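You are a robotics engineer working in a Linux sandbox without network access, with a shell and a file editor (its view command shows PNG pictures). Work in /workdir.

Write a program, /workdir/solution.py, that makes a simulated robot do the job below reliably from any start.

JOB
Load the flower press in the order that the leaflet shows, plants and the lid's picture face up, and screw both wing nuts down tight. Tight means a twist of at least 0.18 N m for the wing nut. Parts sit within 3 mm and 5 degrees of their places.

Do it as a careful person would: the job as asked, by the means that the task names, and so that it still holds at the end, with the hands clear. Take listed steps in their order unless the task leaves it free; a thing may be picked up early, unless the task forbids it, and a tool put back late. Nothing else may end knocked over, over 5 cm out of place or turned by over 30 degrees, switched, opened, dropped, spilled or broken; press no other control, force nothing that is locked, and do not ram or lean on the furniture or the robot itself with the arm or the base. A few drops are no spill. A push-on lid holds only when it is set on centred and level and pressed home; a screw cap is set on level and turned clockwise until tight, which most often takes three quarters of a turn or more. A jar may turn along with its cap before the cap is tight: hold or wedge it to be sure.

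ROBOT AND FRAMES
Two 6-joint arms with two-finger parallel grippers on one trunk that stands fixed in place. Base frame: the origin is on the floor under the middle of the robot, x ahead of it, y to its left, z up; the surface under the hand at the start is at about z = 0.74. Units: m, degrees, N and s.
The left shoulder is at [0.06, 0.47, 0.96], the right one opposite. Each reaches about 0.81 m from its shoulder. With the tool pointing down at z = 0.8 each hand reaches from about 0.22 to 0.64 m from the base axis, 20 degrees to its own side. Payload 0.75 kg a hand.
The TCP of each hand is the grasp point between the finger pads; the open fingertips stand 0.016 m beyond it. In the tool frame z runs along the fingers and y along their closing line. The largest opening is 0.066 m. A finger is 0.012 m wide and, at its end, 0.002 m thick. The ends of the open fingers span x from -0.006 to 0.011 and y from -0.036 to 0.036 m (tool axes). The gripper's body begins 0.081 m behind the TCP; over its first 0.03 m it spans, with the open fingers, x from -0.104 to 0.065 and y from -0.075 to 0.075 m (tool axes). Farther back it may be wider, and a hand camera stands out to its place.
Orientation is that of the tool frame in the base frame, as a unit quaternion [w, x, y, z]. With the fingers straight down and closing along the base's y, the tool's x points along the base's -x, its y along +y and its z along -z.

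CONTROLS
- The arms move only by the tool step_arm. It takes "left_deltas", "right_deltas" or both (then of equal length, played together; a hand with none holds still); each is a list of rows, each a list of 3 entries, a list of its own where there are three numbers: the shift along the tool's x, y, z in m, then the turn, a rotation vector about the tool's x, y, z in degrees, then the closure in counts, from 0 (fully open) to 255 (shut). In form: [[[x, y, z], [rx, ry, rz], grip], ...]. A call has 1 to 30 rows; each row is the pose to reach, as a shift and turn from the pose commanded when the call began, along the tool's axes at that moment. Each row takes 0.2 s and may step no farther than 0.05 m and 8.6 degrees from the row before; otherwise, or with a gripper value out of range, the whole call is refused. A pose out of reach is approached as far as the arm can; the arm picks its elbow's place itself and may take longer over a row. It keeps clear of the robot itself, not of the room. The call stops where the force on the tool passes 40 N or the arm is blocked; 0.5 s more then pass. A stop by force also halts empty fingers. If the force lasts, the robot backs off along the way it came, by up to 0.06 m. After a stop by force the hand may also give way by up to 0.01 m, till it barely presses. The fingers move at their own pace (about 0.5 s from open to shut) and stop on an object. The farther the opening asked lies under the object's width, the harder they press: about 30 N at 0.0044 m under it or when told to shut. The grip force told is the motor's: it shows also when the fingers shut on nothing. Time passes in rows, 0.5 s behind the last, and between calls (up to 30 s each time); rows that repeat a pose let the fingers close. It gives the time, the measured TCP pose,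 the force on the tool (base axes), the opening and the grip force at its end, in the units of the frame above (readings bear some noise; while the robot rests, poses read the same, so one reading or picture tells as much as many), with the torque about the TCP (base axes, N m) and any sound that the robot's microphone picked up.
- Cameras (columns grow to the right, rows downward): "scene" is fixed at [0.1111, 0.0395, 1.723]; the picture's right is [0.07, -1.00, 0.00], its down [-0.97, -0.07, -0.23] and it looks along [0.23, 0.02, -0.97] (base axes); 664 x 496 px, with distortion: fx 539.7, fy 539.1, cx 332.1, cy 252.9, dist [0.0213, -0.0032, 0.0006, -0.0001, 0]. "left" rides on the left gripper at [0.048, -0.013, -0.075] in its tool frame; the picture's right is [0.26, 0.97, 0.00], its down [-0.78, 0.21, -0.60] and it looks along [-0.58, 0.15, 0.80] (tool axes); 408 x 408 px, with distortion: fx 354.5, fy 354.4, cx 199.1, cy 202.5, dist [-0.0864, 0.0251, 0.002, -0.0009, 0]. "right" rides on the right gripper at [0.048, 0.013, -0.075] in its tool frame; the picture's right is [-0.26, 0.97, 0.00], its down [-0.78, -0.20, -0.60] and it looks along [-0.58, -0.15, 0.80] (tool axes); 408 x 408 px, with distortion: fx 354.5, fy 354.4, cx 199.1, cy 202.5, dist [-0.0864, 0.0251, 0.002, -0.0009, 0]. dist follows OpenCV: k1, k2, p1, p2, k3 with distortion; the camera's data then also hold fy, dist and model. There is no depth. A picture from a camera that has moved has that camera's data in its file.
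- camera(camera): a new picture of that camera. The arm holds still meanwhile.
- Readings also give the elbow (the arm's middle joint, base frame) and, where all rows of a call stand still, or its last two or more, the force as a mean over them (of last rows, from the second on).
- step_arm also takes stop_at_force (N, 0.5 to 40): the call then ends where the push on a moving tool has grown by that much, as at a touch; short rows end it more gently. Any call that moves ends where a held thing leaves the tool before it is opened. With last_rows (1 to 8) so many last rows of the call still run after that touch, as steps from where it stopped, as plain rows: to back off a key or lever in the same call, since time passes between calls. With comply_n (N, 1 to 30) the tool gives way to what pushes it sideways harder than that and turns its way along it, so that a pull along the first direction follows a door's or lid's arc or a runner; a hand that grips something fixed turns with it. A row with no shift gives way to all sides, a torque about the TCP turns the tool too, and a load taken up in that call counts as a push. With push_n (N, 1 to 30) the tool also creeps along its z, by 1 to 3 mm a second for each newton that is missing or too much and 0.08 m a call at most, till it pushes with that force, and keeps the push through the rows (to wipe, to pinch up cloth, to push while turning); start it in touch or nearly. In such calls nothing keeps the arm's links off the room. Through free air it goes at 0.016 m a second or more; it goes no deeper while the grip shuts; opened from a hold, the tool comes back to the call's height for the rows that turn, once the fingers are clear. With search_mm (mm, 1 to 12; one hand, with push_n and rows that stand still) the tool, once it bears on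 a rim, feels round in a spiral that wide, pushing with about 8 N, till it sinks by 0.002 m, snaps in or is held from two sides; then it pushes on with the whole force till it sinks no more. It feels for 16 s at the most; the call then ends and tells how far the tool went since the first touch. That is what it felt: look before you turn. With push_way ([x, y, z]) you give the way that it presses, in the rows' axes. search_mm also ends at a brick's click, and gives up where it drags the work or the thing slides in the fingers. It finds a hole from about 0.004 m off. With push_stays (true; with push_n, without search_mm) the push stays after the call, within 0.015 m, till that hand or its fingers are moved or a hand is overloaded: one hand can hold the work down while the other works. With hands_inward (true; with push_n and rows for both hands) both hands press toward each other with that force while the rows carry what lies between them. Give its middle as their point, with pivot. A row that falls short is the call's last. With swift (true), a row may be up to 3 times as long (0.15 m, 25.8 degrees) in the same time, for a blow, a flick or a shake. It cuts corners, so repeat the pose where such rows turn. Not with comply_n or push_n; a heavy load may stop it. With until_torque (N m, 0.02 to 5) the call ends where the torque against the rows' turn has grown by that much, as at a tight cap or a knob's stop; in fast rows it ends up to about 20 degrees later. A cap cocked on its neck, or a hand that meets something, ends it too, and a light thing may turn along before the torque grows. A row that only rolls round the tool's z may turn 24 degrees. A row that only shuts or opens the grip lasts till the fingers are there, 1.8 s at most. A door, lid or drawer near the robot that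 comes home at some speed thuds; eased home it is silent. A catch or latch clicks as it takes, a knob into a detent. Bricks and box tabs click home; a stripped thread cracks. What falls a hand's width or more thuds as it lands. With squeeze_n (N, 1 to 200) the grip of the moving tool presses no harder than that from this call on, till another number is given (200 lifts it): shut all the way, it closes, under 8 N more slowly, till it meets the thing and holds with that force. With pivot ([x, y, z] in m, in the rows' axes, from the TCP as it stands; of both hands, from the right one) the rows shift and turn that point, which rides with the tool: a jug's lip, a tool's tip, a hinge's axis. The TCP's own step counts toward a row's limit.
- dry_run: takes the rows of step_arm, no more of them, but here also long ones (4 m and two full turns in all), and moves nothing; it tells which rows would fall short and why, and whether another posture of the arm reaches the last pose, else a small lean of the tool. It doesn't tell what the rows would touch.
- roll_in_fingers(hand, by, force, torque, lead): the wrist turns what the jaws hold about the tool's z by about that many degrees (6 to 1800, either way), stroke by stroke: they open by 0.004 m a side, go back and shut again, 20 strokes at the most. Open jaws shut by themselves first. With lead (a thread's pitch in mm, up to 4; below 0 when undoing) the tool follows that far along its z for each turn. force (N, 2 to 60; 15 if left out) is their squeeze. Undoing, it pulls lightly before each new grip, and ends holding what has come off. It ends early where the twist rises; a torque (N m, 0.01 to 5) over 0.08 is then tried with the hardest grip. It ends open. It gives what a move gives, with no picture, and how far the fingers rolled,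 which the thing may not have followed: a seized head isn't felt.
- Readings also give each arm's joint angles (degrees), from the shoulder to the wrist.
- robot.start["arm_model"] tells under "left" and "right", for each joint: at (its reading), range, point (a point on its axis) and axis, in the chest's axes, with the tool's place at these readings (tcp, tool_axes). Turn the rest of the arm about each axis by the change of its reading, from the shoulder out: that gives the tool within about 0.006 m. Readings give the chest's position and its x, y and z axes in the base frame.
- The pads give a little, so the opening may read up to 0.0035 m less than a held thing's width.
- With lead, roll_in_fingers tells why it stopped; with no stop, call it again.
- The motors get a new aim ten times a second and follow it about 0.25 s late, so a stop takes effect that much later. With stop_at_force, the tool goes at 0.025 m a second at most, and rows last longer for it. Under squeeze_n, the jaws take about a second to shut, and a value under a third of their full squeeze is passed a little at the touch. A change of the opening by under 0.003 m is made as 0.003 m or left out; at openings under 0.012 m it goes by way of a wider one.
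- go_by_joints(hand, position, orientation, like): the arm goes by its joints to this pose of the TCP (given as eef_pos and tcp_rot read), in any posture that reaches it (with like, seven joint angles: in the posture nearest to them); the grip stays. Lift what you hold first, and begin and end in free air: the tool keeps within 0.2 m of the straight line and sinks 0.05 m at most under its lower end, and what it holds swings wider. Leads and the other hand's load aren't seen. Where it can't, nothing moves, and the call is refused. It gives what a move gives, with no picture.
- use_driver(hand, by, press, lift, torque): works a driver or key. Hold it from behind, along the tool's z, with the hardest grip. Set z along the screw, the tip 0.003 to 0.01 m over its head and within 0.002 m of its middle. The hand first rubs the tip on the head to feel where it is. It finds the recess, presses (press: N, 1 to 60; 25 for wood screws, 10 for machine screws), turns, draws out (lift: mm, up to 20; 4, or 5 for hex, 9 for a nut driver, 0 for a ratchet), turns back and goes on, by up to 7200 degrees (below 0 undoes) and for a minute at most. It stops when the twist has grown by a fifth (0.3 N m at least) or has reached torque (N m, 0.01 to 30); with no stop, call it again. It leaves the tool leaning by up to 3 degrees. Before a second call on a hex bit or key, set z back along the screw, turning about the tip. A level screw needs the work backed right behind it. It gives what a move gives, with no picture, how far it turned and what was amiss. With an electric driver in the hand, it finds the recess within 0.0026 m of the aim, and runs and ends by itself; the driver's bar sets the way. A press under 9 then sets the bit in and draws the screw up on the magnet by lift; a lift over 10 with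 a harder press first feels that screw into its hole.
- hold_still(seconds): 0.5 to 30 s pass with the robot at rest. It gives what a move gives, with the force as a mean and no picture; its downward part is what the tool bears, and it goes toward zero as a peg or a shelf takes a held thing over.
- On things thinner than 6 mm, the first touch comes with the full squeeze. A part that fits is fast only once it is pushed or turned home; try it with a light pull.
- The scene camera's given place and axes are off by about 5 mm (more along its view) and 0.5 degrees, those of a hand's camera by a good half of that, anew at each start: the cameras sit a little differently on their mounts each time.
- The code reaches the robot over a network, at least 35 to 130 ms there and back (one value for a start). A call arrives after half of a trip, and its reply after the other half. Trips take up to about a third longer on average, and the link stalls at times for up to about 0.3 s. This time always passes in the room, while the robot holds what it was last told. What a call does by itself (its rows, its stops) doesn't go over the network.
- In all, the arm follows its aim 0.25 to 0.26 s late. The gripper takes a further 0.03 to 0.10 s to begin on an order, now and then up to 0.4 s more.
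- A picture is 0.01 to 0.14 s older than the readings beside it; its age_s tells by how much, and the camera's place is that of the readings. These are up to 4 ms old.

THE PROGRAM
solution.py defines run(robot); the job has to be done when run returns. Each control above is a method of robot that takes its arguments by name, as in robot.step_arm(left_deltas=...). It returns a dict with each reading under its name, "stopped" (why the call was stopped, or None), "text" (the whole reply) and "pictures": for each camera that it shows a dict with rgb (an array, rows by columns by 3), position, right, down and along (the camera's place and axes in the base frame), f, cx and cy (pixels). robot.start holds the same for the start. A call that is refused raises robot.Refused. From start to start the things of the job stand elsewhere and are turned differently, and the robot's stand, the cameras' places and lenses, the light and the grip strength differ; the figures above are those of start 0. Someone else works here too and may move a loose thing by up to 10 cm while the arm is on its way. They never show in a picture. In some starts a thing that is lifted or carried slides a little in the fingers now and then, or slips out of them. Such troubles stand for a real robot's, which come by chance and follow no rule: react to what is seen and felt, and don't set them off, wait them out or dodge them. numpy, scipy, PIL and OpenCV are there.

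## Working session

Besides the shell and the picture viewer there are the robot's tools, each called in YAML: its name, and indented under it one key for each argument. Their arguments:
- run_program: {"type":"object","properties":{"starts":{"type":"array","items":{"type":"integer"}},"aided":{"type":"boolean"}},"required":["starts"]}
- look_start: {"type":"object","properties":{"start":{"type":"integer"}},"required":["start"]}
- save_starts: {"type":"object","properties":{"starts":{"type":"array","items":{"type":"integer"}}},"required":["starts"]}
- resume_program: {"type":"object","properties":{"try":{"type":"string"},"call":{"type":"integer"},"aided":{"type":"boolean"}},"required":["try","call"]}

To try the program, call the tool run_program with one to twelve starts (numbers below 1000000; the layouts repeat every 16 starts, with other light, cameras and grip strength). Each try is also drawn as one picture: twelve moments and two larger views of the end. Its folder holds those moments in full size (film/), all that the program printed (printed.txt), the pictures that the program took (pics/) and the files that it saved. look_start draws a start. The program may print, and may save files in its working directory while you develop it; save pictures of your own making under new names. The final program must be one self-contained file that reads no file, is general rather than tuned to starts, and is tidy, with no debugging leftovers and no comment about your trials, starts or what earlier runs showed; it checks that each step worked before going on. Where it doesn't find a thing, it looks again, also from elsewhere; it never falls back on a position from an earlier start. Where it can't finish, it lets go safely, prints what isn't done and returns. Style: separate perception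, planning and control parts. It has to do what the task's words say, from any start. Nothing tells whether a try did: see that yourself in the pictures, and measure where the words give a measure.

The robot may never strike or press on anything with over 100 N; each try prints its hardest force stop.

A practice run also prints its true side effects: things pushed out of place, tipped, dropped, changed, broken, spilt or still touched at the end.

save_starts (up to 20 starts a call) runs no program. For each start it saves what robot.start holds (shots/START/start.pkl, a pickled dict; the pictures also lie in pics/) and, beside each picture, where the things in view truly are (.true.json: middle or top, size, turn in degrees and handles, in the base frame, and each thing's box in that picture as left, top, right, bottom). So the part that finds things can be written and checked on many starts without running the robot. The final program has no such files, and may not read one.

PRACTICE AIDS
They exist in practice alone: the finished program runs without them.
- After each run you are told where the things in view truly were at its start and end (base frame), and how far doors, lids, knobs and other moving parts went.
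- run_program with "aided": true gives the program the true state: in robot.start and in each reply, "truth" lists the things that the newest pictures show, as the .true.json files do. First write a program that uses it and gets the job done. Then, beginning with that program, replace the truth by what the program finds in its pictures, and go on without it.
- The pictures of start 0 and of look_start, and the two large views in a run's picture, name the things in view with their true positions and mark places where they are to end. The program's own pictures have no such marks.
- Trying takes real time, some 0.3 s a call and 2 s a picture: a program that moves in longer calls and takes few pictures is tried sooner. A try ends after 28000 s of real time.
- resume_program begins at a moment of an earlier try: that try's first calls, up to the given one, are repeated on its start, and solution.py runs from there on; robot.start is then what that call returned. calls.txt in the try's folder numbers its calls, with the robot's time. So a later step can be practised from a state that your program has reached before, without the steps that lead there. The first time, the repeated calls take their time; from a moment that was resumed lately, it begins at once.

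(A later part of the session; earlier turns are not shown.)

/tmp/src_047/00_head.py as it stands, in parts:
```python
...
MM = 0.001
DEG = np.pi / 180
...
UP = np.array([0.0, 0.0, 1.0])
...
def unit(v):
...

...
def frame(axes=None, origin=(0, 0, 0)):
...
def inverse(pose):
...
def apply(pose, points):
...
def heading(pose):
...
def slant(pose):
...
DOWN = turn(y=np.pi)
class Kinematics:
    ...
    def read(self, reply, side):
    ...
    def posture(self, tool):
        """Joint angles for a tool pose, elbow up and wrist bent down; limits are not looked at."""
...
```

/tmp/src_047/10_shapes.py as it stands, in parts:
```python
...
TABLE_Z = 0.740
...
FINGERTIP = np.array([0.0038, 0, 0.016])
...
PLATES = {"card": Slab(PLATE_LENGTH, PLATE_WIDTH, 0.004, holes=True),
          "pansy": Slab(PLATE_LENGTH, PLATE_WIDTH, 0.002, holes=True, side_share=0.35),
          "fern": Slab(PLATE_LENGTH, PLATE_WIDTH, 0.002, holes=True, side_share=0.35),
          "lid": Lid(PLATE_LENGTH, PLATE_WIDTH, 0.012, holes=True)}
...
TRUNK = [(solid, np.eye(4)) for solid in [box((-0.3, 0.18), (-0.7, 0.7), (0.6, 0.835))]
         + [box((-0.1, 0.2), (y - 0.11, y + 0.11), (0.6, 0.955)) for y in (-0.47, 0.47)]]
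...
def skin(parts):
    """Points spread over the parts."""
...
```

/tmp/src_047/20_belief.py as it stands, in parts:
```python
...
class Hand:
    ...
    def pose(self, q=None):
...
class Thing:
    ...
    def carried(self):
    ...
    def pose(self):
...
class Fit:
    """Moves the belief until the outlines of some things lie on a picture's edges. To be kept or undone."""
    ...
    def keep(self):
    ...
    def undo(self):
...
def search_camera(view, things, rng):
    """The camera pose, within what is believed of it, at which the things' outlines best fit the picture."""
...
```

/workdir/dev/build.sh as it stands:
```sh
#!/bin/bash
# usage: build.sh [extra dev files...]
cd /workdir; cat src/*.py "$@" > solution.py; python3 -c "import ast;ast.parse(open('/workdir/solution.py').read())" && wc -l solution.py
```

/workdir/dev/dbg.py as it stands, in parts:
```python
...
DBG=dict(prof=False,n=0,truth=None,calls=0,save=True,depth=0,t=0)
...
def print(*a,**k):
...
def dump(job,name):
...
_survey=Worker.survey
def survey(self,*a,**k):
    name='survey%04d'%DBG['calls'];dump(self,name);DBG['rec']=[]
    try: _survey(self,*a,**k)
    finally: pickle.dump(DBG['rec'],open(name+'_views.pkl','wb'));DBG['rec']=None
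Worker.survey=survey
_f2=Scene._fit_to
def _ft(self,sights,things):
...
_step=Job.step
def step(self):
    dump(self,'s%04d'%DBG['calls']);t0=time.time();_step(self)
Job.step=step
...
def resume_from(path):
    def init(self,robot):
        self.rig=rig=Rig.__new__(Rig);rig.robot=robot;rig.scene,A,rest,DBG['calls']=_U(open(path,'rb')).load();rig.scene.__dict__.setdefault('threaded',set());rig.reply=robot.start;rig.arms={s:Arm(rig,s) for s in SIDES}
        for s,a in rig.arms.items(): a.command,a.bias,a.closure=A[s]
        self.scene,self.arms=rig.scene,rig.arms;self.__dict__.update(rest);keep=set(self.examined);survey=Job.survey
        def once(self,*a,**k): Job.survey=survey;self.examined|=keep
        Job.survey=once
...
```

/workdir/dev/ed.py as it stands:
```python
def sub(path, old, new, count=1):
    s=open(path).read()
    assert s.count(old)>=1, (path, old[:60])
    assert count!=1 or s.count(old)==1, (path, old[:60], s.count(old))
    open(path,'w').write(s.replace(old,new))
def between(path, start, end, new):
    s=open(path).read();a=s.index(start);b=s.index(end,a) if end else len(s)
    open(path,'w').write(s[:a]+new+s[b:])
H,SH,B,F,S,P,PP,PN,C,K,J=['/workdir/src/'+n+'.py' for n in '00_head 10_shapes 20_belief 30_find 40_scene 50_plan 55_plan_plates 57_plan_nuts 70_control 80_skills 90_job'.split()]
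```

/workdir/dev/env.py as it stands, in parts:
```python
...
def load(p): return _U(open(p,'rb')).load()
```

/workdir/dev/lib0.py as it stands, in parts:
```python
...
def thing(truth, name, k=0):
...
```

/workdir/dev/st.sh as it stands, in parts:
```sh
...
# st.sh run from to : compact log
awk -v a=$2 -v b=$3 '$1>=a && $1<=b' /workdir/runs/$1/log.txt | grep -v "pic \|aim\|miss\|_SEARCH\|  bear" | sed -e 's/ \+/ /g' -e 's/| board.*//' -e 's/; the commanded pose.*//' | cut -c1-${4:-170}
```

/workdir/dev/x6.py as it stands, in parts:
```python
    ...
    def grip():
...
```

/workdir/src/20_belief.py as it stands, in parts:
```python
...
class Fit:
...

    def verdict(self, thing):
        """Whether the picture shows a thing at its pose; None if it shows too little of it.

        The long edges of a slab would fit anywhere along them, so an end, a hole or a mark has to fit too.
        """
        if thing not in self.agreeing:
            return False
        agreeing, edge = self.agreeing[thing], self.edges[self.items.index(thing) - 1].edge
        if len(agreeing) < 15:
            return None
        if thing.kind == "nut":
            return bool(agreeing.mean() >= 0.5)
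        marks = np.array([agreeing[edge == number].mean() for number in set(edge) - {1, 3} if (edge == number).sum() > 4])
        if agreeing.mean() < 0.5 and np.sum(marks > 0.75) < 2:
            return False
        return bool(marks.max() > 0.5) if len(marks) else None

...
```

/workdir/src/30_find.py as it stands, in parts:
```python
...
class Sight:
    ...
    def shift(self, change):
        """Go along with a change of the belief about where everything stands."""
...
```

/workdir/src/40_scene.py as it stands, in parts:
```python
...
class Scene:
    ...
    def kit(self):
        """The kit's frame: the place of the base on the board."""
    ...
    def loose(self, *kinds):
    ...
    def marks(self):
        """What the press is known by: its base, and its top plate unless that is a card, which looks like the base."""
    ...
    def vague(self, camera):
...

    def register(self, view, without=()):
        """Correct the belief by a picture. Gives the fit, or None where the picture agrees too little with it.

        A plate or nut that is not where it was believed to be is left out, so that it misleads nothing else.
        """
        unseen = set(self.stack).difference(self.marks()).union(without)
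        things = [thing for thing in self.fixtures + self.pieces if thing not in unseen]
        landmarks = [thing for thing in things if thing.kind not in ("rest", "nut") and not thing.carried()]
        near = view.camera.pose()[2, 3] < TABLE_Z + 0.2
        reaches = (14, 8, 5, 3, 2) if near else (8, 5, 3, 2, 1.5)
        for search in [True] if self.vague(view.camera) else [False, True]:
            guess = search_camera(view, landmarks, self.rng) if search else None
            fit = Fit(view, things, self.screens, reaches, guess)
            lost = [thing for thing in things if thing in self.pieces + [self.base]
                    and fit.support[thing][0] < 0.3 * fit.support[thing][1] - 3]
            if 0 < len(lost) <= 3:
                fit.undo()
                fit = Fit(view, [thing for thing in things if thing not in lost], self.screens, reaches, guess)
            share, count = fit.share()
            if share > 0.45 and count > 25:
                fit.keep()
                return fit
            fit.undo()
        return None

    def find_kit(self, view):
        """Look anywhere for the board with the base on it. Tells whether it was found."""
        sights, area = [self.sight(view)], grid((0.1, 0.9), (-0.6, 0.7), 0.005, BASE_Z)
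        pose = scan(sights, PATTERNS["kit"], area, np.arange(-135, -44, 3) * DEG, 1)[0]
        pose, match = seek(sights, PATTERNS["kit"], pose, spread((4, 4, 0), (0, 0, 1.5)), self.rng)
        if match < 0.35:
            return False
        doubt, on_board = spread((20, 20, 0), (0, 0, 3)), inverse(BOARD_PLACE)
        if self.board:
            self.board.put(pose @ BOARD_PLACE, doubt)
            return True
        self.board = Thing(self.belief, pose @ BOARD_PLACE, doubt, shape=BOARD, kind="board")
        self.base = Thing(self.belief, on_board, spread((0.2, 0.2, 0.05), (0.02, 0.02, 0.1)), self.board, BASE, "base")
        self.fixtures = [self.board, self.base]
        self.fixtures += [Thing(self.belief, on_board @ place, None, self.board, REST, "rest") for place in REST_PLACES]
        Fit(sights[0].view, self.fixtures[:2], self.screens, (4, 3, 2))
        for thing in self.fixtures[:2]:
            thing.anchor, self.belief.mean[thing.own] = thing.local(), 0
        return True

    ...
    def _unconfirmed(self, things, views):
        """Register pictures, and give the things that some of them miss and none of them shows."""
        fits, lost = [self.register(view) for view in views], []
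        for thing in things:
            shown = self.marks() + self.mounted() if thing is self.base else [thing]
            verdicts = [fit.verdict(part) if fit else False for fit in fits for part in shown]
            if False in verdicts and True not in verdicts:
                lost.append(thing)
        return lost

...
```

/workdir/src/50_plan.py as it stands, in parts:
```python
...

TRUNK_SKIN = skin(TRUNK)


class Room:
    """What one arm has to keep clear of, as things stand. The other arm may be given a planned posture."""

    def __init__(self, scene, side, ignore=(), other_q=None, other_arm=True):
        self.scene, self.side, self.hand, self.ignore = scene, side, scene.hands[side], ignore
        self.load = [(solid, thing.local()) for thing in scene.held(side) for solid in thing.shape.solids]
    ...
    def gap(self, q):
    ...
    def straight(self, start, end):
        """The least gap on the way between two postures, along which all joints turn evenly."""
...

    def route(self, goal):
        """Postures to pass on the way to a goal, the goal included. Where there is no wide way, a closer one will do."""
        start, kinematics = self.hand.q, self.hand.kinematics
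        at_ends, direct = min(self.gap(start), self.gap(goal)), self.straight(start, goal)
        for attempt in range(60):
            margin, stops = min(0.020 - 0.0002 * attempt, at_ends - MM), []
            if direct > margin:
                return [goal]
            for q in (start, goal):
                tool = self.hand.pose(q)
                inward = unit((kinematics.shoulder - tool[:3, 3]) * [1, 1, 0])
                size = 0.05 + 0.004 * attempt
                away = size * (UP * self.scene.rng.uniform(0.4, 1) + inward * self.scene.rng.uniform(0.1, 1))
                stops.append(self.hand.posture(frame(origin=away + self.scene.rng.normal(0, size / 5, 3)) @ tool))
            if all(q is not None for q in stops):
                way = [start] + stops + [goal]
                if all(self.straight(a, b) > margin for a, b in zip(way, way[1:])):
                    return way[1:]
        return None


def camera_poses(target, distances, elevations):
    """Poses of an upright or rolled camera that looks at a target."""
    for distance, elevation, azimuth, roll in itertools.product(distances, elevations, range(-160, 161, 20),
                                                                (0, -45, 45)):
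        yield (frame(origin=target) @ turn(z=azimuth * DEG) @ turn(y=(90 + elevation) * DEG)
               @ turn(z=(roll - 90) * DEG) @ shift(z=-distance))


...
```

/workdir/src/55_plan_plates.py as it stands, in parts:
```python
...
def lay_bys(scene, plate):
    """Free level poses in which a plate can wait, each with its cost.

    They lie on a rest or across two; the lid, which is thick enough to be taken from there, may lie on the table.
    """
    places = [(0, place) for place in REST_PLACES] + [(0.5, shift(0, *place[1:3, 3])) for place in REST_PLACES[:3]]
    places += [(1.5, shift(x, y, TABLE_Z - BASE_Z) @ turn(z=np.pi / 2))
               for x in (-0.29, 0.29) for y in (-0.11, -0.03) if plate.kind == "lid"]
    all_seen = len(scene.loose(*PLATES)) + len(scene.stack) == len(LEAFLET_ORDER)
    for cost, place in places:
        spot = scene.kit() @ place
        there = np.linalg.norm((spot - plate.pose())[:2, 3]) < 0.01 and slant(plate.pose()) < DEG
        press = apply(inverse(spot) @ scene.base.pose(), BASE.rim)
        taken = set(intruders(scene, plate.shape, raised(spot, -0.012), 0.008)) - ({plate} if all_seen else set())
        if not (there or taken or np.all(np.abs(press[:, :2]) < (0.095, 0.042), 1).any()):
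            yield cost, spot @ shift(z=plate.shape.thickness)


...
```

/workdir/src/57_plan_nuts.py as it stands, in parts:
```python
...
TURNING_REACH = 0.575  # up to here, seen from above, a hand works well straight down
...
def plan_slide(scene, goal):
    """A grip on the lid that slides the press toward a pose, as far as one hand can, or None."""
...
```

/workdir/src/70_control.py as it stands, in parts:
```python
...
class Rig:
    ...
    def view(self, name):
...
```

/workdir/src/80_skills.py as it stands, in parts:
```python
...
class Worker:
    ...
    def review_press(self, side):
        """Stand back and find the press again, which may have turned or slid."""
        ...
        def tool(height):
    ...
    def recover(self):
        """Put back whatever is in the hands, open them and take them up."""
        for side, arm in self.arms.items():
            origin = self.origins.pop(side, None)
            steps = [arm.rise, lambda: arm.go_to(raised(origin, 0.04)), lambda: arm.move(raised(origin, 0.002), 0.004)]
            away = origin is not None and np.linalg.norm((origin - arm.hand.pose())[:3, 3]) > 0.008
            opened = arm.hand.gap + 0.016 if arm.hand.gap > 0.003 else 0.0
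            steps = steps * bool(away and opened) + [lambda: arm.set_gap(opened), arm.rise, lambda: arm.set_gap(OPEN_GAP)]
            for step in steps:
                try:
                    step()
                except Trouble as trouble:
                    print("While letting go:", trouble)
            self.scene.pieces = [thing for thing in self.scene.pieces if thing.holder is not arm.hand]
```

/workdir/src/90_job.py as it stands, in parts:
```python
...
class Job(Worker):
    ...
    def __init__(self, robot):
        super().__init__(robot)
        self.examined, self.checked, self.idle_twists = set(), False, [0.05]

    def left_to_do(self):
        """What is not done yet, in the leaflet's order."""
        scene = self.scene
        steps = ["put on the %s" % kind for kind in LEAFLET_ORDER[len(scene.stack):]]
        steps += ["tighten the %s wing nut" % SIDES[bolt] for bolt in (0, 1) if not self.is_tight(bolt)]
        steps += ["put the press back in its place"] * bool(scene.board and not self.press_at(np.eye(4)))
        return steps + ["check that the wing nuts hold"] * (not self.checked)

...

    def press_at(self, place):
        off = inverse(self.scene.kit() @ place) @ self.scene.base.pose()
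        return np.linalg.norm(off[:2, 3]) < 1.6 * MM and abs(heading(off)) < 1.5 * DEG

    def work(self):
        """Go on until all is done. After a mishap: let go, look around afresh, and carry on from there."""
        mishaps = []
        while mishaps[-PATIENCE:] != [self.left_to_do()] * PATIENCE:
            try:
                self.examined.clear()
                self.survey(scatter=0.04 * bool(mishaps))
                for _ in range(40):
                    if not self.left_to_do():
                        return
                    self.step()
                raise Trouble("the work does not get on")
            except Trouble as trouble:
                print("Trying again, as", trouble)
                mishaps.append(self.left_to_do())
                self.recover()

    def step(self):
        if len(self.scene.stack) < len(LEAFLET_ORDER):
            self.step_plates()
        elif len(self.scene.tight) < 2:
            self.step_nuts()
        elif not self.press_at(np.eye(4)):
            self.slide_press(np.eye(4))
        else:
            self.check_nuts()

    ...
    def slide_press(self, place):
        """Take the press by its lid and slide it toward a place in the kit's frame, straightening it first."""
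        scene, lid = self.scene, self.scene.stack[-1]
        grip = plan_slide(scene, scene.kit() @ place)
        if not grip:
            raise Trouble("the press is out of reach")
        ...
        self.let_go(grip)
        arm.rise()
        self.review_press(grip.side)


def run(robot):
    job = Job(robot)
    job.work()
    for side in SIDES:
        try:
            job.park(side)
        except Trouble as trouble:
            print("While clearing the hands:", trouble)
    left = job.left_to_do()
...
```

```bash
cd /workdir; grep -n "SLIDE_PRESS\|SCREW_DOWN\|CHECK_NUTS\|SURVEY" runs/048_start127/log.txt | sed -e 's/ \+/ /g' | cut -c1-90 | sed -n '1,16p;38,50p'; cat > /tmp/a.py <<'E'
exec(open('/workdir/dev/env.py').read())
for f in sorted(glob.glob('/workdir/runs/048_start127/s[0-9]*.pkl')):
    sc,A,rest,c=load(f)
    if len(sc.tight)==2:
        off=inverse(sc.kit())@sc.base.pose()
        g=plan_slide(sc,sc.kit()) if c%3==0 else None
        print(c,off[:2,3]/MM,'%.1f'%(heading(off)/DEG),sc.board.pose()[:2,3]/MM, (g.side,apply(inverse(sc.kit())@g.goal,[0,0,0])/MM,heading(inverse(sc.kit())@g.goal)/DEG,slant(g.tool@DOWN)/DEG,apply(g.tool,FINGERTIP)/MM) if g else '')
E
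OMP_NUM_THREADS=1 python3 /tmp/a.py; sed -n '/^def plan_slide/,$p' src/57_plan_nuts.py
```

```text
1: 0 0 SURVEY
67: 79 195 SURVEY
97: 125 319 SURVEY
393: 497 1110 SCREW_DOWN 0 left 0.0016
477: 599 1341 SLIDE_PRESS [-30. -30. 0.]
515: 656 1454 SCREW_DOWN 1 left 0.0016
583: 743 1643 SCREW_DOWN 0 left -inf
663: 841 1837 SLIDE_PRESS [-30. -30. 0.]
674: 864 1875 SCREW_DOWN 1 left -inf
765: 975 2105 SLIDE_PRESS [0. 0. 0.]
776: 996 2142 SLIDE_PRESS [0. 0. 0.]
787:1015 2168 SLIDE_PRESS [0. 0. 0.]
798:1034 2195 SLIDE_PRESS [0. 0. 0.]
809:1056 2225 SLIDE_PRESS [0. 0. 0.]
820:1077 2254 SLIDE_PRESS [0. 0. 0.]
831:1100 2285 SLIDE_PRESS [0. 0. 0.]
1076:1538 2928 SLIDE_PRESS [0. 0. 0.]
1087:1556 2954 SLIDE_PRESS [0. 0. 0.]
1098:1575 2980 CHECK_NUTS
975 [-36.16 -31.96] -2.4 [504.91 203.24] ('left', array([ 0.45,  0.66, 27.41]), np.float64(0.0010441305683575055), np.float64(8.000000000923434), array([ 0.  ,  0.  , -9.19]))
996 [-1.97  0.47] 0.1 [504.92 203.22] ('left', array([ 0.43,  0.63, 27.38]), np.float64(-0.00941316885633835), np.float64(8.000000000923434), array([ 0.  ,  0.  , -9.19]))
1015 [-2.4   0.44] -0.0 [504.92 203.24] 
1034 [-2.11  0.82] 0.0 [504.94 203.23] 
1056 [-1.42  4.46] -0.1 [504.96 203.24] ('left', array([ 0.39,  0.62, 27.32]), np.float64(-0.011466303297680641), np.float64(8.000000000923434), array([ 0.  ,  0.  , -9.19]))
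1077 [-1.77  0.29] -0.2 [504.91 203.24] ('left', array([ 0.38,  0.62, 27.3 ]), np.float64(-0.011978924021335368), np.float64(8.000000000923434), array([ 0.  ,  0.  , -9.19]))
1100 [-2.08  0.74] -0.2 [504.93 203.27] 
1118 [-1.9   1.23] -0.0 [504.94 203.26] 
1136 [-2.42  0.82] -0.1 [504.97 203.24] 
1157 [-2.68  2.01] 0.1 [504.93 203.29] 
1178 [-3.54  0.03] 0.1 [504.94 203.3 ] 
1198 [-1.82  0.13] 0.1 [504.94 203.3 ] 
1216 [-1.65  1.4 ] -0.2 [504.93 203.31] 
1237 [-2.29  0.86] -0.1 [504.96 203.3 ] 
1256 [-1.71  0.09] -0.1 [504.95 203.34] 
1276 [-1.77  0.61] -0.0 [504.97 203.29] 
1295 [-1.74  0.12] -0.0 [504.98 203.3 ] 
1316 [-2.16  1.81] 0.0 [505.   203.32] 
1366 [-1.67  1.94] -0.1 [504.93 203.39] 
1385 [-2.06  1.01] -0.0 [505.01 203.31] 
1404 [-1.33  1.38] -0.1 [504.99 203.32] ('left', array([ 0.1 ,  0.4 , 27.18]), np.float64(0.007002208450722528), np.float64(8.000000000923434), array([ 0.  ,  0.  , -9.19]))
1422 [-2.36 -0.15] -0.2 [505.   203.33] ('left', array([ 0.1 ,  0.39, 27.18]), np.float64(0.006997090063779838), np.float64(8.000000000923434), array([ 0.  ,  0.  , -9.19]))
1441 [-2.32  0.28] -0.1 [504.99 203.34] 
1462 [-2.66 -0.05] 0.0 [504.98 203.34] 
1480 [-2.08  1.11] 0.0 [504.97 203.33] 
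1499 [-2.42  1.06] -0.2 [505.03 203.37] 
1518 [-2.43  0.49] -0.2 [505.02 203.36] ('left', array([ 0.05,  0.36, 27.15]), np.float64(0.01143291662217228), np.float64(8.000000000923434), array([ 0.  ,  0.  , -9.19]))
1538 [-1.92  1.02] 0.1 [505.04 203.34] 
1556 [-2.04 -0.57] -0.1 [505.02 203.35] 
1575 [-1.32  0.32] -0.0 [505.02 203.35] ('left', array([ 0.02,  0.34, 27.14]), np.float64(0.013389249271067811), np.float64(8.000000000923434), array([ 0.  ,  0.  , -9.19]))
def plan_slide(scene, goal):
    """A grip on the lid that slides the press toward a pose, as far as one hand can, or None."""
    lid, start = scene.stack[-1], scene.base.pose()
    for share in (1, 0.5):
        end = nudged(start, twist_to(goal, start) * [share, share, 0, 0, 0, 1])
        grip = plan_carry(scene, lid, [(0, end @ lid.local())], ignore=[scene.base] + scene.stack)
        if grip:
            return grip
    return None
```

```bash
cd /workdir; n=$(grep -m1 "press turns along" runs/048_start124/log.txt | awk '{print $1}'); echo $n; awk -v a=$((n-32)) -v b=$((n+2)) '$1>=a && $1<=b' runs/048_start124/log.txt | grep -v "pic \|aim\|miss" | sed -e 's/ \+/ /g' -e 's/; the commanded pose.*//' | cut -c1-175; grep "STROKE\|TIGHTEN\|SCREW_DOWN\|-> \|SLIDE" runs/048_start124/log.txt | awk -v a=$n '$1>a' | sed -e 's/ \+/ /g' | cut -c1-60 | tr '\n' ';'
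```

```text
985
 953 2026 twist 0.13 wind -38 gap 13.9 z785.4 [0.6, -3.1, 13.8] base [469 173 769] y-91 | nut1 z796 rel 32 | nut0 z796 rel 1 | board [450 76] y-90
 954 2029 twist 0.07 wind -90 gap 13.9 z785.5 [-0.1, -1.2, 12.7] base [470 173 769] y-91 | nut1 z796 rel 340 | nut0 z796 rel 1 | board [450 76] y-90
 954 2029 -> False
 960 2040 _SEARCH nut@[483 109 786] t0 [482.7 109.3 786. ] 
 960 2040 -> True
 966 2048 bear 12 z785.4 [-0.6, 1.4, 4.9] base [468 174 769] y-92 | nut1 z796 rel 342 | nut0 z796 rel 3 | board [450 76] y-90
 967 2049 bear 12 z785.4 [-2.8, 1.9, 9.7] base [468 174 769] y-92 | nut1 z796 rel 342 | nut0 z796 rel 3 | board [450 76] y-90
 968 2051 STROKE 
 968 2051 twist 0.05 wind 89 gap 13.9 z785.5 [-3.3, 3.5, 9.0] base [468 174 769] y-92 | nut1 z796 rel 342 | nut0 z796 rel 3 | board [450 76] y-90
 969 2054 TEXT stopped in row 13 (left hand): the torque grew by the amount asked
 969 2054 TIGHTEN 
 970 2055 bear 24 z785.5 [0.4, -0.3, 9.6] base [471 175 769] y-94 | nut1 z796 rel 307 | nut0 z796 rel 3 | board [450 76] y-90
 971 2056 bear 24 z785.4 [3.2, -1.8, 15.0] base [471 175 769] y-94 | nut1 z795 rel 307 | nut0 z796 rel 3 | board [450 76] y-90
 972 2058 bear 24 z785.3 [2.9, -1.7, 17.8] base [471 175 769] y-94 | nut1 z795 rel 307 | nut0 z796 rel 3 | board [450 76] y-90
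 973 2059 bear 24 z785.3 [0.7, -1.2, 20.0] base [471 175 769] y-94 | nut1 z795 rel 307 | nut0 z796 rel 3 | board [450 76] y-90
 974 2060 twist 0.28 wind 46 gap 13.9 z785.2 [0.7, -1.8, 24.7] base [471 175 769] y-94 | nut1 z795 rel 304 | nut0 z796 rel 3 | board [450 76] y-90
 975 2061 twist 0.39 wind 43 gap 14.3 z785.1 [-0.6, -0.7, 24.7] base [471 175 769] y-94 | nut1 z795 rel 304 | nut0 z796 rel 3 | board [450 76] y-90
 976 2062 twist 0.39 wind 41 gap 14.3 z785.1 [-1.8, 0.7, 22.6] base [474 175 769] y-96 | nut1 z795 rel 304 | nut0 z796 rel 3 | board [450 76] y-90
 977 2064 twist 0.43 wind 40 gap 14.3 z784.9 [-2.5, 1.6, 24.0] base [475 176 769] y-97 | nut1 z795 rel 304 | nut0 z796 rel 3 | board [450 76] y-90
 978 2065 twist 0.41 wind 39 gap 14.3 z784.8 [2.0, -1.0, 30.2] base [476 176 769] y-97 | nut1 z795 rel 304 | nut0 z796 rel 3 | board [450 76] y-90
 979 2066 twist 0.48 wind 37 gap 14.5 z784.9 [1.1, -0.5, 26.3] base [478 176 769] y-99 | nut1 z795 rel 304 | nut0 z796 rel 3 | board [450 76] y-90
 980 2067 twist 0.41 wind 37 gap 14.5 z784.9 [1.2, -0.3, 28.6] base [479 175 769] y-99 | nut1 z795 rel 304 | nut0 z796 rel 3 | board [450 76] y-90
 981 2068 twist 0.49 wind 35 gap 14.5 z785.0 [0.6, -0.5, 25.5] base [481 175 769] y-101 | nut1 z795 rel 304 | nut0 z796 rel 4 | board [450 76] y-90
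 982 2070 twist 0.41 wind 34 gap 14.5 z784.9 [2.0, -1.5, 28.9] base [482 175 769] y-101 | nut1 z795 rel 304 | nut0 z796 rel 3 | board [450 76] y-90
 983 2071 twist 0.47 wind 33 gap 14.5 z785.0 [-0.2, 0.2, 26.0] base [485 175 769] y-103 | nut1 z795 rel 304 | nut0 z796 rel 3 | board [450 76] y-90
 984 2072 twist 0.44 wind 32 gap 14.5 z784.9 [2.1, -2.1, 31.5] base [486 175 769] y-103 | nut1 z795 rel 304 | nut0 z796 rel 3 | board [450 76] y-90
 985 2073 twist 0.46 wind 31 gap 14.5 z784.9 [2.0, 0.1, 30.7] base [487 175 769] y-104 | nut1 z795 rel 304 | nut0 z796 rel 3 | board [450 76] y-90
 985 2073 !! the press turns along with the nut
 985 2073 !! the press turns along with the nut
 985 2073 !! the press turns along with the nut
 985 2073 PRINT Trying again, as the press turns along with the nut
 985 2073 RECOVER
1013 2141 -> True;1019 2167 SLIDE_PRESS [-90. -30. 0.];1040 2196 -> True;1040 2196 SCREW_DOWN 1 left -inf;1057 2222 STROKE ;1058 2223 TIGHTEN ;1071 2238 -> True;1071 2238 -> True;1079 2252 -> True;1079 2252 SLIDE_PRESS [0. 0. 0.];1100 2289 -> True;1110 2309 SCREW_DOWN 0 left -inf;1126 2330 STROKE ;1127 2334 TIGHTEN ;1135 2344 -> True;1135 2344 -> True;1143 2356 -> True;1143 2356 SLIDE_PRESS [0. 0. 0.];1163 2393 -> True;
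```

```bash
cd /workdir; for s in 112 114 115 121; do echo "== $s"; grep -B14 "PRINT Trying again, as.*\(not where\|not to be\)" runs/048_start$s/log.txt | grep -v "pic \|aim\|miss\|!!" | sed -e 's/ \+/ /g' | cut -c1-210; done
```

```text
== 112
 41 131 vs base[0 0 0] y0 t0/0 card[0 0 0] y0 t0/0
 48 145 _SEARCH card@[456 110 800] t0 [456.3 110.5 800.2] 
 48 145 -> False
 48 145 vs card[0 1 7] y0 t0/0
 48 145 PRINT Trying again, as the card is not where it was
== 114
 116 310 vs pansy[ 1 -2 -1] y1 t0/0
 125 321 _SEARCH pansy@[437 3 801] t3 [438.2 4. 799.5] 
 125 321 -> False
 125 321 vs pansy[-1 -7 -5] y-2 t3/10
 126 321 _SEARCH pansy@[439 4 802] t4 [437.1 2.9 800.9] 
 126 321 -> False
 126 321 vs pansy[ 1 -6 -4] y1 t4/10
 126 321 PRINT Trying again, as the pansy is not where it was
--
 224 553 vs card[1 0 0] y0 t0/0
 224 553 AT [-0.8 -0.6 4. -0.8 -0.8 4.9]
 227 555 vs card[0 0 0] y0 t0/0 base[0 0 0] y0 t0/0
 227 555 AT [ 1.6 0.5 -4.6 1.6 0.5 -3.9]
 232 561 vs card[0 0 0] y1 t0/0 base[0 0 0] y0 t0/0
 232 561 SEAT card@[515 54 768] t0
 232 561 -> True
 232 561 PRINT Trying again, as the fern is not to be seen
== 115
 428 972 => nut@[322 191 746] t0
 428 972 vs nut[-1 0 0] y-0 t0/0
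 428 972 START_NUT nut@[243 106 746] t0 0 left
 428 972 TAKE nut@[243 106 746] t0 grip(left w40 lean0 x0 c0.0)
 434 990 _SEARCH nut@[243 106 746] t0 [242.8 105.8 746. ] 
 434 990 -> False
 434 990 vs nut[-60 5 0] y-2 t0/0
 434 990 PRINT Trying again, as the nut is not where it was
== 121
 46 139 vs base[0 0 0] y0 t0/0 card[0 0 0] y1 t2/2
 53 153 _SEARCH card@[508 64 800] t1 [508.6 64.3 799.4] 
 53 153 -> False
 53 153 vs card[0 0 6] y0 t1/3
 53 153 PRINT Trying again, as the card is not where it was
```

```bash
cd /workdir; sed -n 1,250p src/57_plan_nuts.py
```

```text
# ======================================================================================================
# Planning III: how to stand a nut up, which hand turns it, and where the press stands for that
# ======================================================================================================

WINGS_WIDTH, HUB_WIDTH, LEEWAY = 0.040, 0.012, 0.010
TURNING_REACH = 0.575  # up to here, seen from above, a hand works well straight down
FINGER_ROOM = np.array([(x, y, 0) for x in (-0.031, 0.031) for y in (-0.011, 0, 0.011)])  # around an upright nut
TWO_MOVES = 7.8  # the cost of standing a nut up from which on it may be cheaper to lay it elsewhere first
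LANE = 0.030  # so far the press can slide toward either row of rests


def pad_margin(points):
    """How far points of the tool frame lie inside the rim of the finger pads."""
    back = FINGERTIP[2] - points[..., 2]
    return np.minimum(back, 0.00575 + 0.18 * back - np.abs(points[..., 0] - FINGERTIP[0]))


def tool_axes(closing, lean):
    along = rotation(closing * lean) @ unit(closing * closing[2] - UP)
    return np.c_[np.cross(closing, along), closing, along]


def tip_grip(room, pose, axes):
    """A tool pose that closes on both wing tips of a nut, as well inside the pads as the floor lets it."""
    tips, across = apply(pose, NUT.TIPS), unit(np.cross(axes[:, 1], UP))
    down = unit(axes[:, 1] * axes[2, 1] - UP)
    offsets = np.array([a * across + d * down for a in range(-8, 9) for d in np.arange(0, 9, 0.25)]) * MM
    origins = tips.mean(0) - axes @ FINGERTIP + offsets
    ends = [(x, side * (WINGS_WIDTH / 2 + y), 0.016) for x in (-0.002, 0.0095) for side in (-1, 1)
            for y in (0, LEEWAY / 2 + 0.002)]
    corners = (origins[:, None] + ends @ axes.T).reshape(-1, 3)
    clear = (corners[:, 2] - floor(room.slabs, corners, MM)).reshape(len(origins), -1).min(1) > 0.3 * MM
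    margins = np.where(clear, pad_margin((tips - origins[:, None]) @ axes).min(1), -1)
    best = (np.minimum(margins, 0.0055) - 0.01 * np.linalg.norm(offsets, axis=1)).argmax()
    return frame(axes, origins[best]), margins[best]


def workable(room, tool, width):
    """The cost of working at a tool pose with the fingers a little wider than this, or None if that cannot be."""
    postures = working_postures(room.hand, tool, 0.04)
    if postures and room.fits(postures[0], width + LEEWAY, 0.1 * MM) and room.fits(postures[1], width + LEEWAY):
        return 0.5 * room.hand.kinematics.strain(postures[0]) + (slant(tool @ DOWN) / (35 * DEG)) ** 2
    return None


def wing_grips(room, pose):
    """Workable grips on a nut's wing tips."""
    grips, wings = [], pose[:3, 0]
    slope = np.arcsin(wings[2])
    slopes = {slope - np.clip(slope, -ease, ease) for ease in (0, 7 * DEG, 14 * DEG)} if abs(slope) > 4 * DEG else {0}
    for sign, lean in itertools.product((1, -1), range(-54, 55, 6)):
        closings = [sign * (np.cos(s) * unit(wings * [1, 1, 0]) + np.sin(s) * UP) for s in slopes]
        tool, margin = max((tip_grip(room, pose, tool_axes(c, lean * DEG)) for c in closings), key=lambda g: g[1])
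        cost = workable(room, tool, WINGS_WIDTH) if margin > -0.3 * MM else None
        if cost is not None:
            grips.append(Grip(room.side, inverse(pose) @ tool, None, WINGS_WIDTH, cost + 2 / (1 + margin / MM)))
    return grips


def hub_grips(room, pose):
    """Workable grips on a nut's hub: on its flanks if it stands; if it lies, on its two ends above the wings.

    A fingertip that leans there is moved aside, so that its lower corner comes between the wings.
    """
    standing = slant(pose) < 10 * DEG
    closing, width = (pose[:3, 1], HUB_WIDTH + 0.004) if standing else (pose[:3, 2], HUB_WIDTH)
    grips = []
    for sign, lean in itertools.product((1, -1), range(-40, 41, 5)) if abs(closing[2]) < 0.55 else ():
        axes = tool_axes(sign * closing, lean * DEG)
        askew = 0 if standing else axes[:, 0] @ pose[:3, 1] * np.sign(pose[2, 1])
        offset = (np.clip(0.006 * askew, -0.002, 0.002), 0, 0.001 if standing else -0.003)
        tool = frame(axes, apply(pose, (0, 0, HUB_WIDTH / 2)) + axes @ (offset - FINGERTIP))
        cost = workable(room, tool, width)
        if cost is not None and abs(askew) < 0.65:
            grips.append(Grip(room.side, inverse(pose) @ tool, None, width, cost + 4 + 3 * abs(askew)))
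    return grips


def free_spots(room):
    """Level places, beside the lane of the press, where a nut has room around it."""
    others = [thing.pose()[:3, 3] for thing in room.scene.loose("nut") if thing not in room.ignore]
    spots = []
    for x, y in itertools.product((-0.2, -0.14, -0.085, 0, 0.085, 0.14, 0.2), (-0.21, -0.175, -0.131, -0.087)):
        around = apply(room.scene.kit(), np.r_[[[x, y, 0]], ring(0.0125, 8) + [x, y, 0]])
        heights = floor(room.slabs, around)
        level = np.ptp(heights) < 0.5 * MM and heights[0] < REST_Z + 0.5 * MM
        if level and floor(room.slabs, around, 0.008).max() < heights[0] + 0.5 * MM:
            spot = np.r_[around[0, :2], heights[0]]
            if all(np.linalg.norm(other - spot) > 0.06 for other in others):
                spots.append(spot)
    return spots


def resting_on(spot, attitude):
    """The pose of a nut in this attitude that just touches the floor, with its middle over a spot."""
    middle = attitude[:3, :3] @ NUT.middle
    return frame(attitude[:3, :3], spot - [middle[0], middle[1], apply(attitude, NUT.corners)[:, 2].min()])


def upright_goals(room, turner, most):
    """Upright poses for a nut, each with its cost; best are those in reach of the hand that is to turn it.

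    A nut that leans a little drops onto its foot, so leans of up to most degrees are allowed.
    """
    goals = []
    for spot in free_spots(room):
        reach, narrow = room.scene.hands[turner].distance(spot), spot[2] > BOARD_Z + MM
        cost = 2 * abs(reach - 0.42) + (3 + 20 * (reach - TURNING_REACH)) * (reach > TURNING_REACH - 0.015)
        for yaw in np.arange(0, 360, 15) * DEG:
            if floor(room.slabs, spot + apply(turn(z=yaw), FINGER_ROOM)).max() < spot[2] + 3 * MM:
                goals += [(cost + (lean / (8 if narrow else 12)) ** 2 + narrow,
                           resting_on(spot, turn(z=yaw) @ turn(x=lean * DEG))) for lean in range(-most, most + 1, 7)]
    return goals


def lying_goals(room, turner):
    """Poses of a nut lying on its hub, each with its cost; best point their wings to the hand that is to turn it."""
    goals, hand = [], room.scene.hands[turner]
    for spot, yaw in itertools.product(free_spots(room), range(0, 360, 30)):
        pose = resting_on(spot, turn(z=yaw * DEG) @ turn(x=90 * DEG))
        toward = pose[:3, 2] @ unit((hand.kinematics.shoulder - spot) * [1, 1, 0])
        if spot[2] < BOARD_Z + MM:
            goals.append((6 * abs(hand.distance(spot) - 0.48) + 1 - toward, pose))
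    return goals


def set_downs(room, grips, goals):
    """For each goal that can be reached, the cheapest of some grips on a nut with that goal; the cheapest first."""
    costs, poses = np.array([cost for cost, _ in goals]), np.array([pose for _, pose in goals]).reshape(-1, 4, 4)
    palm, arm, pairs = np.vstack([solid.corners for solid in PALM]), room.hand.kinematics, []
    for grip in grips:
        tools = poses @ grip.tool
        corners = palm @ tools[:, :3, :3].transpose(0, 2, 1) + tools[:, None, :3, 3]
        wrists = tools[:, :3, :3] @ arm.wrist_in_tool + tools[:, :3, 3]
        hopeful = ((corners[..., 2].min(1) > TABLE_Z + 0.005) & (TRUNK[0][0].distance(corners).min(1) > 0)
                   & (np.linalg.norm(wrists - arm.shoulder, axis=1) < arm.upper + arm.fore))
        leans = np.arccos(np.clip(-tools[:, 2, 2], -1, 1))
        pairs += [(grip.cost + costs[i] + (leans[i] / (35 * DEG)) ** 2, grip, i) for i in np.flatnonzero(hopeful)]
    reached = set()
    for cost, grip, i in sorted(pairs, key=lambda pair: pair[0]):
        tool = raised(poses[i] @ grip.tool, MM)
        if i not in reached and room.hand.posture(tool, margin=1.0) is not None \
                and workable(room, tool, grip.width) is not None:
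            reached.add(i)
            yield Grip(room.side, grip.tool, poses[i], grip.width, cost)


def plan_nut_move(scene, nut, turner):
    """The next pick and place on the way to having a nut upright for the hand that is to turn it, or None.

    A nut that cannot be stood up well from where it lies is first laid where, and how, it can.
    """
    rooms = [Room(scene, side, ignore=[nut], other_arm=False) for side in SIDES]

    def moves(pose, goals):
        return heapq.merge(*[set_downs(room, wing_grips(room, pose) + hub_grips(room, pose), goals) for room in rooms],
                           key=lambda grip: grip.cost)

    def cost_to_stand(pose):
        return min((grip.cost for grip in itertools.islice(moves(pose, upright), 1)), default=np.inf)

    upright = upright_goals(rooms[0], turner, 21)
    best = next(moves(nut.pose(), upright), None)
    least, layings = best.cost if best else np.inf, moves(nut.pose(), lying_goals(rooms[0], turner))
    for grip in itertools.islice(layings, 20) if least > TWO_MOVES else ():
        spot = np.r_[apply(grip.goal, NUT.middle)[:2], apply(grip.goal, NUT.corners)[:, 2].min()]
        at_rest = [resting_on(spot, frame(grip.goal[:3, :3]) @ turn(x=6 * DEG) @ turn(z=roll * DEG)) for roll in (11, -11)]
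        onward = max(map(cost_to_stand, at_rest))
        if grip.cost + onward < least or not best:
            best, least = grip, grip.cost + onward
        if onward < TWO_MOVES - 2:
            break
    return best or next(moves(nut.pose(), upright_goals(rooms[0], turner, 28)), None)


def upright_grips(side, yaw, width, height):
    """The two grips from straight above on an upright nut, with the fingertips at a height over its foot."""
    return [Grip(side, shift(z=height) @ turn(z=yaw + half_turn) @ DOWN @ frame(origin=-FINGERTIP), width=width)
            for half_turn in (0, np.pi)]


def plan_nut_pick(scene, nut, side):
    """The grip with which a hand takes a loose nut to a bolt; None unless it stands upright beside the lane."""
    room, pose = Room(scene, side, ignore=[nut], other_arm=False), nut.pose()
    if slant(pose) > 6 * DEG or abs(apply(inverse(scene.kit()), pose[:3, 3])[1]) < 0.075:
        return None
    costs = [(workable(room, pose @ grip.tool, grip.width), grip)
             for grip in upright_grips(side, 90 * DEG, WINGS_WIDTH, 0.0055)]
    return min((entry for entry in costs if entry[0] is not None), key=lambda entry: entry[0], default=(0, None))[1]


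def wind_at(hand, tool):
    q = hand.posture(tool)
    return -np.inf if q is None else hand.kinematics.wind(q)


def plan_nut_start(scene, nut, bolt, side):
    """The pose of a held nut on a bolt's tip, in the base's frame, at which the wrist is wound well back."""
    def cost(place):
        return abs(wind_at(scene.hands[side], scene.base.pose() @ place @ inverse(nut.local())) - 135 * DEG)

    return min((shift(*HOLES[bolt, :2], BOLT_Z - BASE_Z) @ turn(z=yaw * DEG) for yaw in range(0, 360, 10)), key=cost)


def plan_wound_grip(scene, nut, side):
    """The grip on the hub of a nut on its bolt, from just over the lid, that leaves the wrist the longer stroke.

    The fingers stand ahead of the wings and close to them, so that they cannot slip round.
    """
    grips = upright_grips(side, -22 * DEG, HUB_WIDTH + 0.003, 0.0035 - scene.play_under(nut))
    return max(grips, key=lambda grip: wind_at(scene.hands[side], nut.pose() @ grip.tool))


def turning_side(scene):
    """The hand that turns the nuts."""
    return min(SIDES, key=lambda side: scene.hands[side].distance(scene.kit()[:3, 3]))


def out_of_bounds(scene, bolt, base):
    """How far a bolt of a press at a pose stands beyond the turning hand's reach, or beyond the board's support."""
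    spot = apply(base, HOLES[bolt])
    overhang = abs(apply(inverse(scene.kit()), spot)[0]) - BOARD.points[:, 0].max() + 0.015
    return max(scene.hands[turning_side(scene)].distance(spot) - TURNING_REACH, overhang)


def plan_turning_place(scene, bolt):
    """The place in the kit's frame where the press stands for work on a bolt; if possible one that suits both bolts."""
    def cost(place):
        own, other = (max(out_of_bounds(scene, number, scene.kit() @ place) + 0.012, 0) for number in (bolt, 1 - bolt))
        return np.linalg.norm(place[:3, 3]) + 100 * own + (other > 0)

    return min((shift(x, y) for x in np.arange(-17, 18) * 0.01 for y in (0, -LANE / 2, -LANE)), key=cost)


def plan_lead(scene, bolt, side):
    """The shift by which the grip on a bolt's nut is aimed beyond it, so that the press keeps its turning place.

    Under its push the hand creeps toward the shoulder, and the press goes where the fingers shut.
    """
    hand, spot = scene.hands[side], apply(scene.base.pose(), HOLES[bolt])
    crept = hand.distance(apply(scene.kit() @ plan_turning_place(scene, bolt), HOLES[bolt])) - hand.distance(spot)
    outward = unit((spot - hand.kinematics.shoulder) * [1, 1, 0])
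    return frame(origin=np.clip(0.002 + 0.3 * crept, 0, 0.0035) * outward)


def plan_slide(scene, goal):
    """A grip on the lid that slides the press toward a pose, as far as one hand can, or None."""
    lid, start = scene.stack[-1], scene.base.pose()
```

```bash
cd /workdir; rm -rf /tmp/src_048; cp -r src /tmp/src_048; cat > /tmp/e.py <<'E'
exec(open('/workdir/dev/ed.py').read())
between(S,'    def register(self, view, without=()):','    def find_kit(self, view):','''    def register(self, view, without=(), followed=()):
        """Correct the belief by a picture. Gives the fit, or None where the picture agrees too little with it."""
        unseen = set(self.stack).difference(self.marks()).union(without)
        things = [thing for thing in self.fixtures + self.pieces if thing not in unseen]
        landmarks = [thing for thing in things if thing.kind not in ("rest", "nut") and not thing.carried()]
        for search in [True] if self.vague(view.camera) else [False, True]:
            fit = self._wary_fit(view, things, search_camera(view, landmarks, self.rng) if search else None, followed)
            share, count = fit.share()
            if share > 0.45 and count > 25:
                fit.keep()
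                return fit
            fit.undo()
        return None

    def _wary_fit(self, view, things, guess, followed):
        """A fit without the things that are not where they were believed to be, so that they mislead nothing else.

        A loose thing that fits only in part may have caught on a wrong edge; it stays in only if it is followed.
        """
        reaches = (14, 8, 5, 3, 2) if view.camera.pose()[2, 3] < TABLE_Z + 0.2 else (8, 5, 3, 2, 1.5)
        fit = Fit(view, things, self.screens, reaches, guess)
        lost = fit.poor(0.3).intersection(self.pieces + [self.base])
        doubtful = fit.poor(0.7).intersection(self.loose("nut", *PLATES)).difference(followed)
        left_out = lost | doubtful if fit.share()[0] > 0.45 else lost
        if not left_out or len(lost) > 3:
            return fit
        fit.undo()
        return Fit(view, [thing for thing in things if thing not in left_out], self.screens, reaches, guess)

''')
sub(S,'fits, lost = [self.register(view) for view in views], []','fits, lost = [self.register(view, followed=things) for view in views], []')
sub(B,'''    def verdict(self, thing):''','''    def poor(self, share):
        """The things of whose visible outline clearly less than this share was found."""
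        return {thing for thing, (found, expected) in self.support.items() if found < share * expected - 3}

    def verdict(self, thing):''')
sub(P,'''TRUNK_SKIN = skin(TRUNK)

''','''TRUNK_SKIN = skin(TRUNK)


def exposure(scene, point):
    """How far a point lies out toward the table's near edge, over which a thing that slips could be lost."""
    return max(-0.13 - apply(inverse(scene.kit()), point)[1], 0)

''')
between(P,'    def route(self, goal):','def camera_poses','''    def detour(self, q, size):
        """A posture with the tool drawn up and back by about this much, at random; a load stays over the table."""
        tool, rng = self.hand.pose(q), self.scene.rng
        spot, inward = tool[:3, 3], unit((self.hand.kinematics.shoulder - tool[:3, 3]) * [1, 1, 0])
        away = size * (UP * rng.uniform(0.4, 1) + inward * rng.uniform(0.1, 1) + rng.normal(0, 0.2, 3))
        if self.load:
            away += max(exposure(self.scene, spot + away) - exposure(self.scene, spot), 0) * self.scene.kit()[:3, 1]
        return self.hand.posture(frame(origin=away) @ tool)

    def route(self, goal):
        """Postures to pass on the way to a goal, the goal included, or None. A wide way is tried first."""
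        start = self.hand.q
        at_ends, direct = min(self.gap(start), self.gap(goal)), self.straight(start, goal)
        for attempt in range(60):
            margin = min(0.020 - 0.0002 * attempt, at_ends - MM)
            if direct > margin:
                return [goal]
            way = [start] + [self.detour(q, 0.05 + 0.004 * attempt) for q in (start, goal)] + [goal]
            if all(q is not None for q in way) and all(self.straight(a, b) > margin for a, b in zip(way, way[1:])):
                return way[1:]
        return None


''')
sub(PP,'            yield cost, spot @ shift(z=plate.shape.thickness)','            yield cost + 10 * exposure(scene, spot[:3, 3]), spot @ shift(z=plate.shape.thickness)')
sub(PN,'''        cost = 2 * abs(reach - 0.42) + (3 + 20 * (reach - TURNING_REACH)) * (reach > TURNING_REACH - 0.015)
''','''        cost = 2 * abs(reach - 0.42) + (3 + 20 * (reach - TURNING_REACH)) * (reach > TURNING_REACH - 0.015)
        cost += 8 * exposure(room.scene, spot)
''')
sub(J,'''self.examined, self.checked, self.idle_twists = set(), False, [0.05]''','''self.examined, self.checked, self.idle_twists = set(), False, [0.05]
        self.slide_misses = [np.zeros(2)]''')
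sub(J,'bool(scene.board and not self.press_at(np.eye(4)))','bool(scene.board and not self.press_in_place())')
between(J,'    def press_at(self, place):','    def work(self):','''    def press_in_place(self):
        """Whether the press stands at its place on the board. Each slide that has missed it widens the leeway."""
        off, leeway = inverse(self.scene.kit()) @ self.scene.base.pose(), 1 + 0.25 * len(self.slide_misses)
        return np.linalg.norm(off[:2, 3]) < leeway * 1.1 * MM and abs(heading(off)) < leeway * DEG

''')
sub(J,'''        elif not self.press_at(np.eye(4)):
            self.slide_press(np.eye(4))''','''        elif not self.press_in_place():
            self.return_press()''')
sub(J,'''        self.review_press(grip.side)


def run''','''        self.review_press(grip.side)

    def return_press(self):
        """Slide the press back to its place, aiming past it by what earlier slides have missed."""
        aim = -np.mean(self.slide_misses, 0)
        self.slide_press(shift(*aim))
        miss = (inverse(self.scene.kit()) @ self.scene.base.pose())[:2, 3] - aim
        self.slide_misses.append(np.clip(miss, -0.004, 0.004))


def run''')
sub(J,'''            except Trouble as trouble:
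                print("Trying again, as", trouble)''','''            except Exception as trouble:  # whatever has gone wrong, the hands have to let go safely
                print("Trying again, as", trouble)''')
sub('/workdir/dev/dbg.py','''    dump(self,'s%04d'%DBG['calls']);t0=time.time();_step(self)''','''    dump(self,'s%04d'%DBG['calls']);self.__dict__.setdefault('slide_misses',[np.zeros(2)])
    try: _step(self)
    except Trouble: raise
    except Exception: print('BUG',traceback.format_exc()[-900:]);raise''')
sub('/workdir/dev/dbg.py',"self.__dict__.update(rest);","self.__dict__.update(rest);self.__dict__.setdefault('slide_misses',[np.zeros(2)]);")
sub('/workdir/dev/dbg.py','''    try: _survey(self,*a,**k)
''','''    try: _survey(self,*a,**k)
    except Trouble: raise
    except Exception: print('BUG',traceback.format_exc()[-900:]);raise
''')
E
python3 /tmp/e.py; dev/build.sh dev/dbg.py; cat dev/n2.py | head -30; cat dev/p1.py | head -30
```

```text
2897 solution.py
exec(open('/workdir/dev/n1.py').read().split("if __name__")[0])
for s,N in pickle.load(open('/workdir/dev/nutposes.pkl','rb'))[int(sys.argv[1])::2]:
    sc,_=stacked(s);c=apply(N,NUT.corners);d=(floor(sc.slabs(),c)-c[:,2]).max();N=raised(N,d if abs(d)<.002 else 0)
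    turner=turning_side(sc);n=sc._add('nut',N,spread(1,1));out='%d t%d:'%(s,slant(N)/DEG);t0=time.time()
    for k in range(4):
        if plan_nut_pick(sc,n,turner): out+=' OK';break
        g=plan_nut_move(sc,n,turner)
        if g is None: out+=' NONE';break
        out+=' |%s%d c%.1f t%d'%(g.side[0],g.width*1000,g.cost,slant(g.goal)/DEG)
        spot=np.r_[apply(g.goal,NUT.middle)[:2],apply(g.goal,NUT.corners)[:,2].min()]
        n.put(resting_on(spot,turn(z=heading(g.goal)) if slant(g.goal)<.6 else frame(g.goal[:3,:3])@turn(x=np.sign(g.goal[2,1])*6*DEG)@turn(z=11*DEG)),spread(1,1))
    print(out,'%.0fs'%(time.time()-t0),end=' ## ',flush=True)
exec(open('/workdir/dev/n1.py').read().split("if __name__")[0])
def true_pose(t,kind,hint=None):
    sh=PLATES[kind];P=shift(*t['centre'])@turn(z=t['yaw']*DEG)
    return P@shift(z=sh.thickness/2)
def full(s,err=(0,0,0)):
    if s in (5,8):
        exec(open('/workdir/dev/sv.py').read().split('_f=Scene')[0],globals());sc,si,T=replay('/workdir/runs/033_start%d/survey0000.pkl'%s);sc.find_plates(si);sc.find_nuts(si)
        for h in sc.hands.values(): h.kinematics.limits[:,1]+=np.array([-2,2])*DEG
        return sc
    sc,T=layout(s)
    for t in T:
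        k=KIND.get(t['name'])
        if k in PLATES:
            P=true_pose(t,k)
            if t['tilt']>3:
                P=shift(*t['centre'])@turn(z=t['yaw']*DEG)@TILT.get((s,k),turn(y=-t['tilt']*DEG))@shift(z=PLATES[k].thickness/2)
            sc._add(k,P,spread(1,1))
        if t['name']=='wing nut':
            c=np.array(t['centre']);sc._add('nut',resting_on(np.r_[c[:2],floor(sc.slabs(sc.pieces),c[None])[0]],turn(z=t['yaw']*DEG)@turn(x=t['tilt']*DEG)),spread(1,1))
    for h in sc.hands.values(): sc.belief.mean[h.stand[:3]]=err
    return sc
TILT={}
def gs(sc,g,p):
    h=sc.hands[g.side];e=lambda P:(h.posture(P@g.tool,-1)[2])/DEG
    return '%s l%.0f x%.0f d%.0f e%.0f/%.0f c%.1f'%(g.side[0],slant(g.tool@DOWN)/DEG,apply(g.tool,FINGERTIP)[0]/MM,-apply(g.tool,FINGERTIP)[2]/MM,e(p),e(g.goal),g.cost)
class Fake(Job):
    def __init__(self,sc): self.scene=sc;self.out=[];self.examined=set()
    def load(self,g,p):
        self.out.append('%s[%s]'%(p.kind,gs(self.scene,g,p.pose())));p.put(g.goal,spread(1,1));assert self.scene.seat(p)
    def take(self,p,g): self.out.append('aside %s[%s]->%s'%(p.kind,gs(self.scene,g,p.pose()) if p.kind!='nut' else '',((inverse(self.scene.kit())@g.goal)[:3,3]/MM).round().astype(int)))
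```

```bash
cd /workdir; export OMP_NUM_THREADS=1; (timeout 550 python3 dev/n2.py 0 > /tmp/n0.txt 2>&1 &) ; timeout 550 python3 dev/n2.py 1 > /tmp/n1.txt 2>&1; sleep 20; cat /tmp/n0.txt; echo; cat /tmp/n1.txt
```

```text
0 t97: |l40 c5.1 t6 OK 4s ## 1 t95: |l40 c1.5 t89 |l40 c4.9 t6 OK 31s ## 2 t94: |l40 c7.1 t13 OK 4s ## 4 t93: |l40 c1.3 t89 |l40 c4.8 t6 OK 14s ## 5 t113: |l40 c7.5 t20 OK 3s ## 6 t115: |l40 c1.2 t89 |l40 c4.9 t6 OK 40s ## 8 t113: |l40 c1.1 t89 |l40 c4.8 t6 OK 22s ## 9 t127: |l40 c1.6 t89 |l40 c4.9 t6 OK 22s ## 13 t95: |l40 c4.6 t6 OK 4s ## 14 t130: |l40 c1.7 t89 |l40 c5.1 t6 OK 25s ## 15 t98: |l40 c1.5 t89 |l40 c5.0 t6 OK 15s ## 40 t95: |r40 c1.6 t89 |l40 c4.9 t6 OK 25s ## 
0 t112: |r40 c2.2 t89 |l40 c4.9 t6 OK 25s ## 1 t96: |r40 c4.8 t6 OK 4s ## 2 t94: |r40 c4.5 t6 OK 4s ## 4 t114: |r40 c1.8 t89 |l40 c4.8 t6 OK 20s ## 5 t94: |r40 c2.0 t89 |l40 c5.6 t13 OK 35s ## 6 t94: |r40 c1.7 t89 |l40 c5.0 t6 OK 30s ## 8 t95: |r40 c5.3 t13 OK 4s ## 9 t98: |r12 c4.5 t89 |l40 c4.9 t6 OK 24s ## 13 t95: |r40 c7.3 t20 OK 4s ## 14 t117: |l40 c1.2 t89 |l40 c5.1 t6 OK 61s ## 40 t113: |l40 c1.1 t89 |l40 c4.8 t6 OK 20s ## 
```

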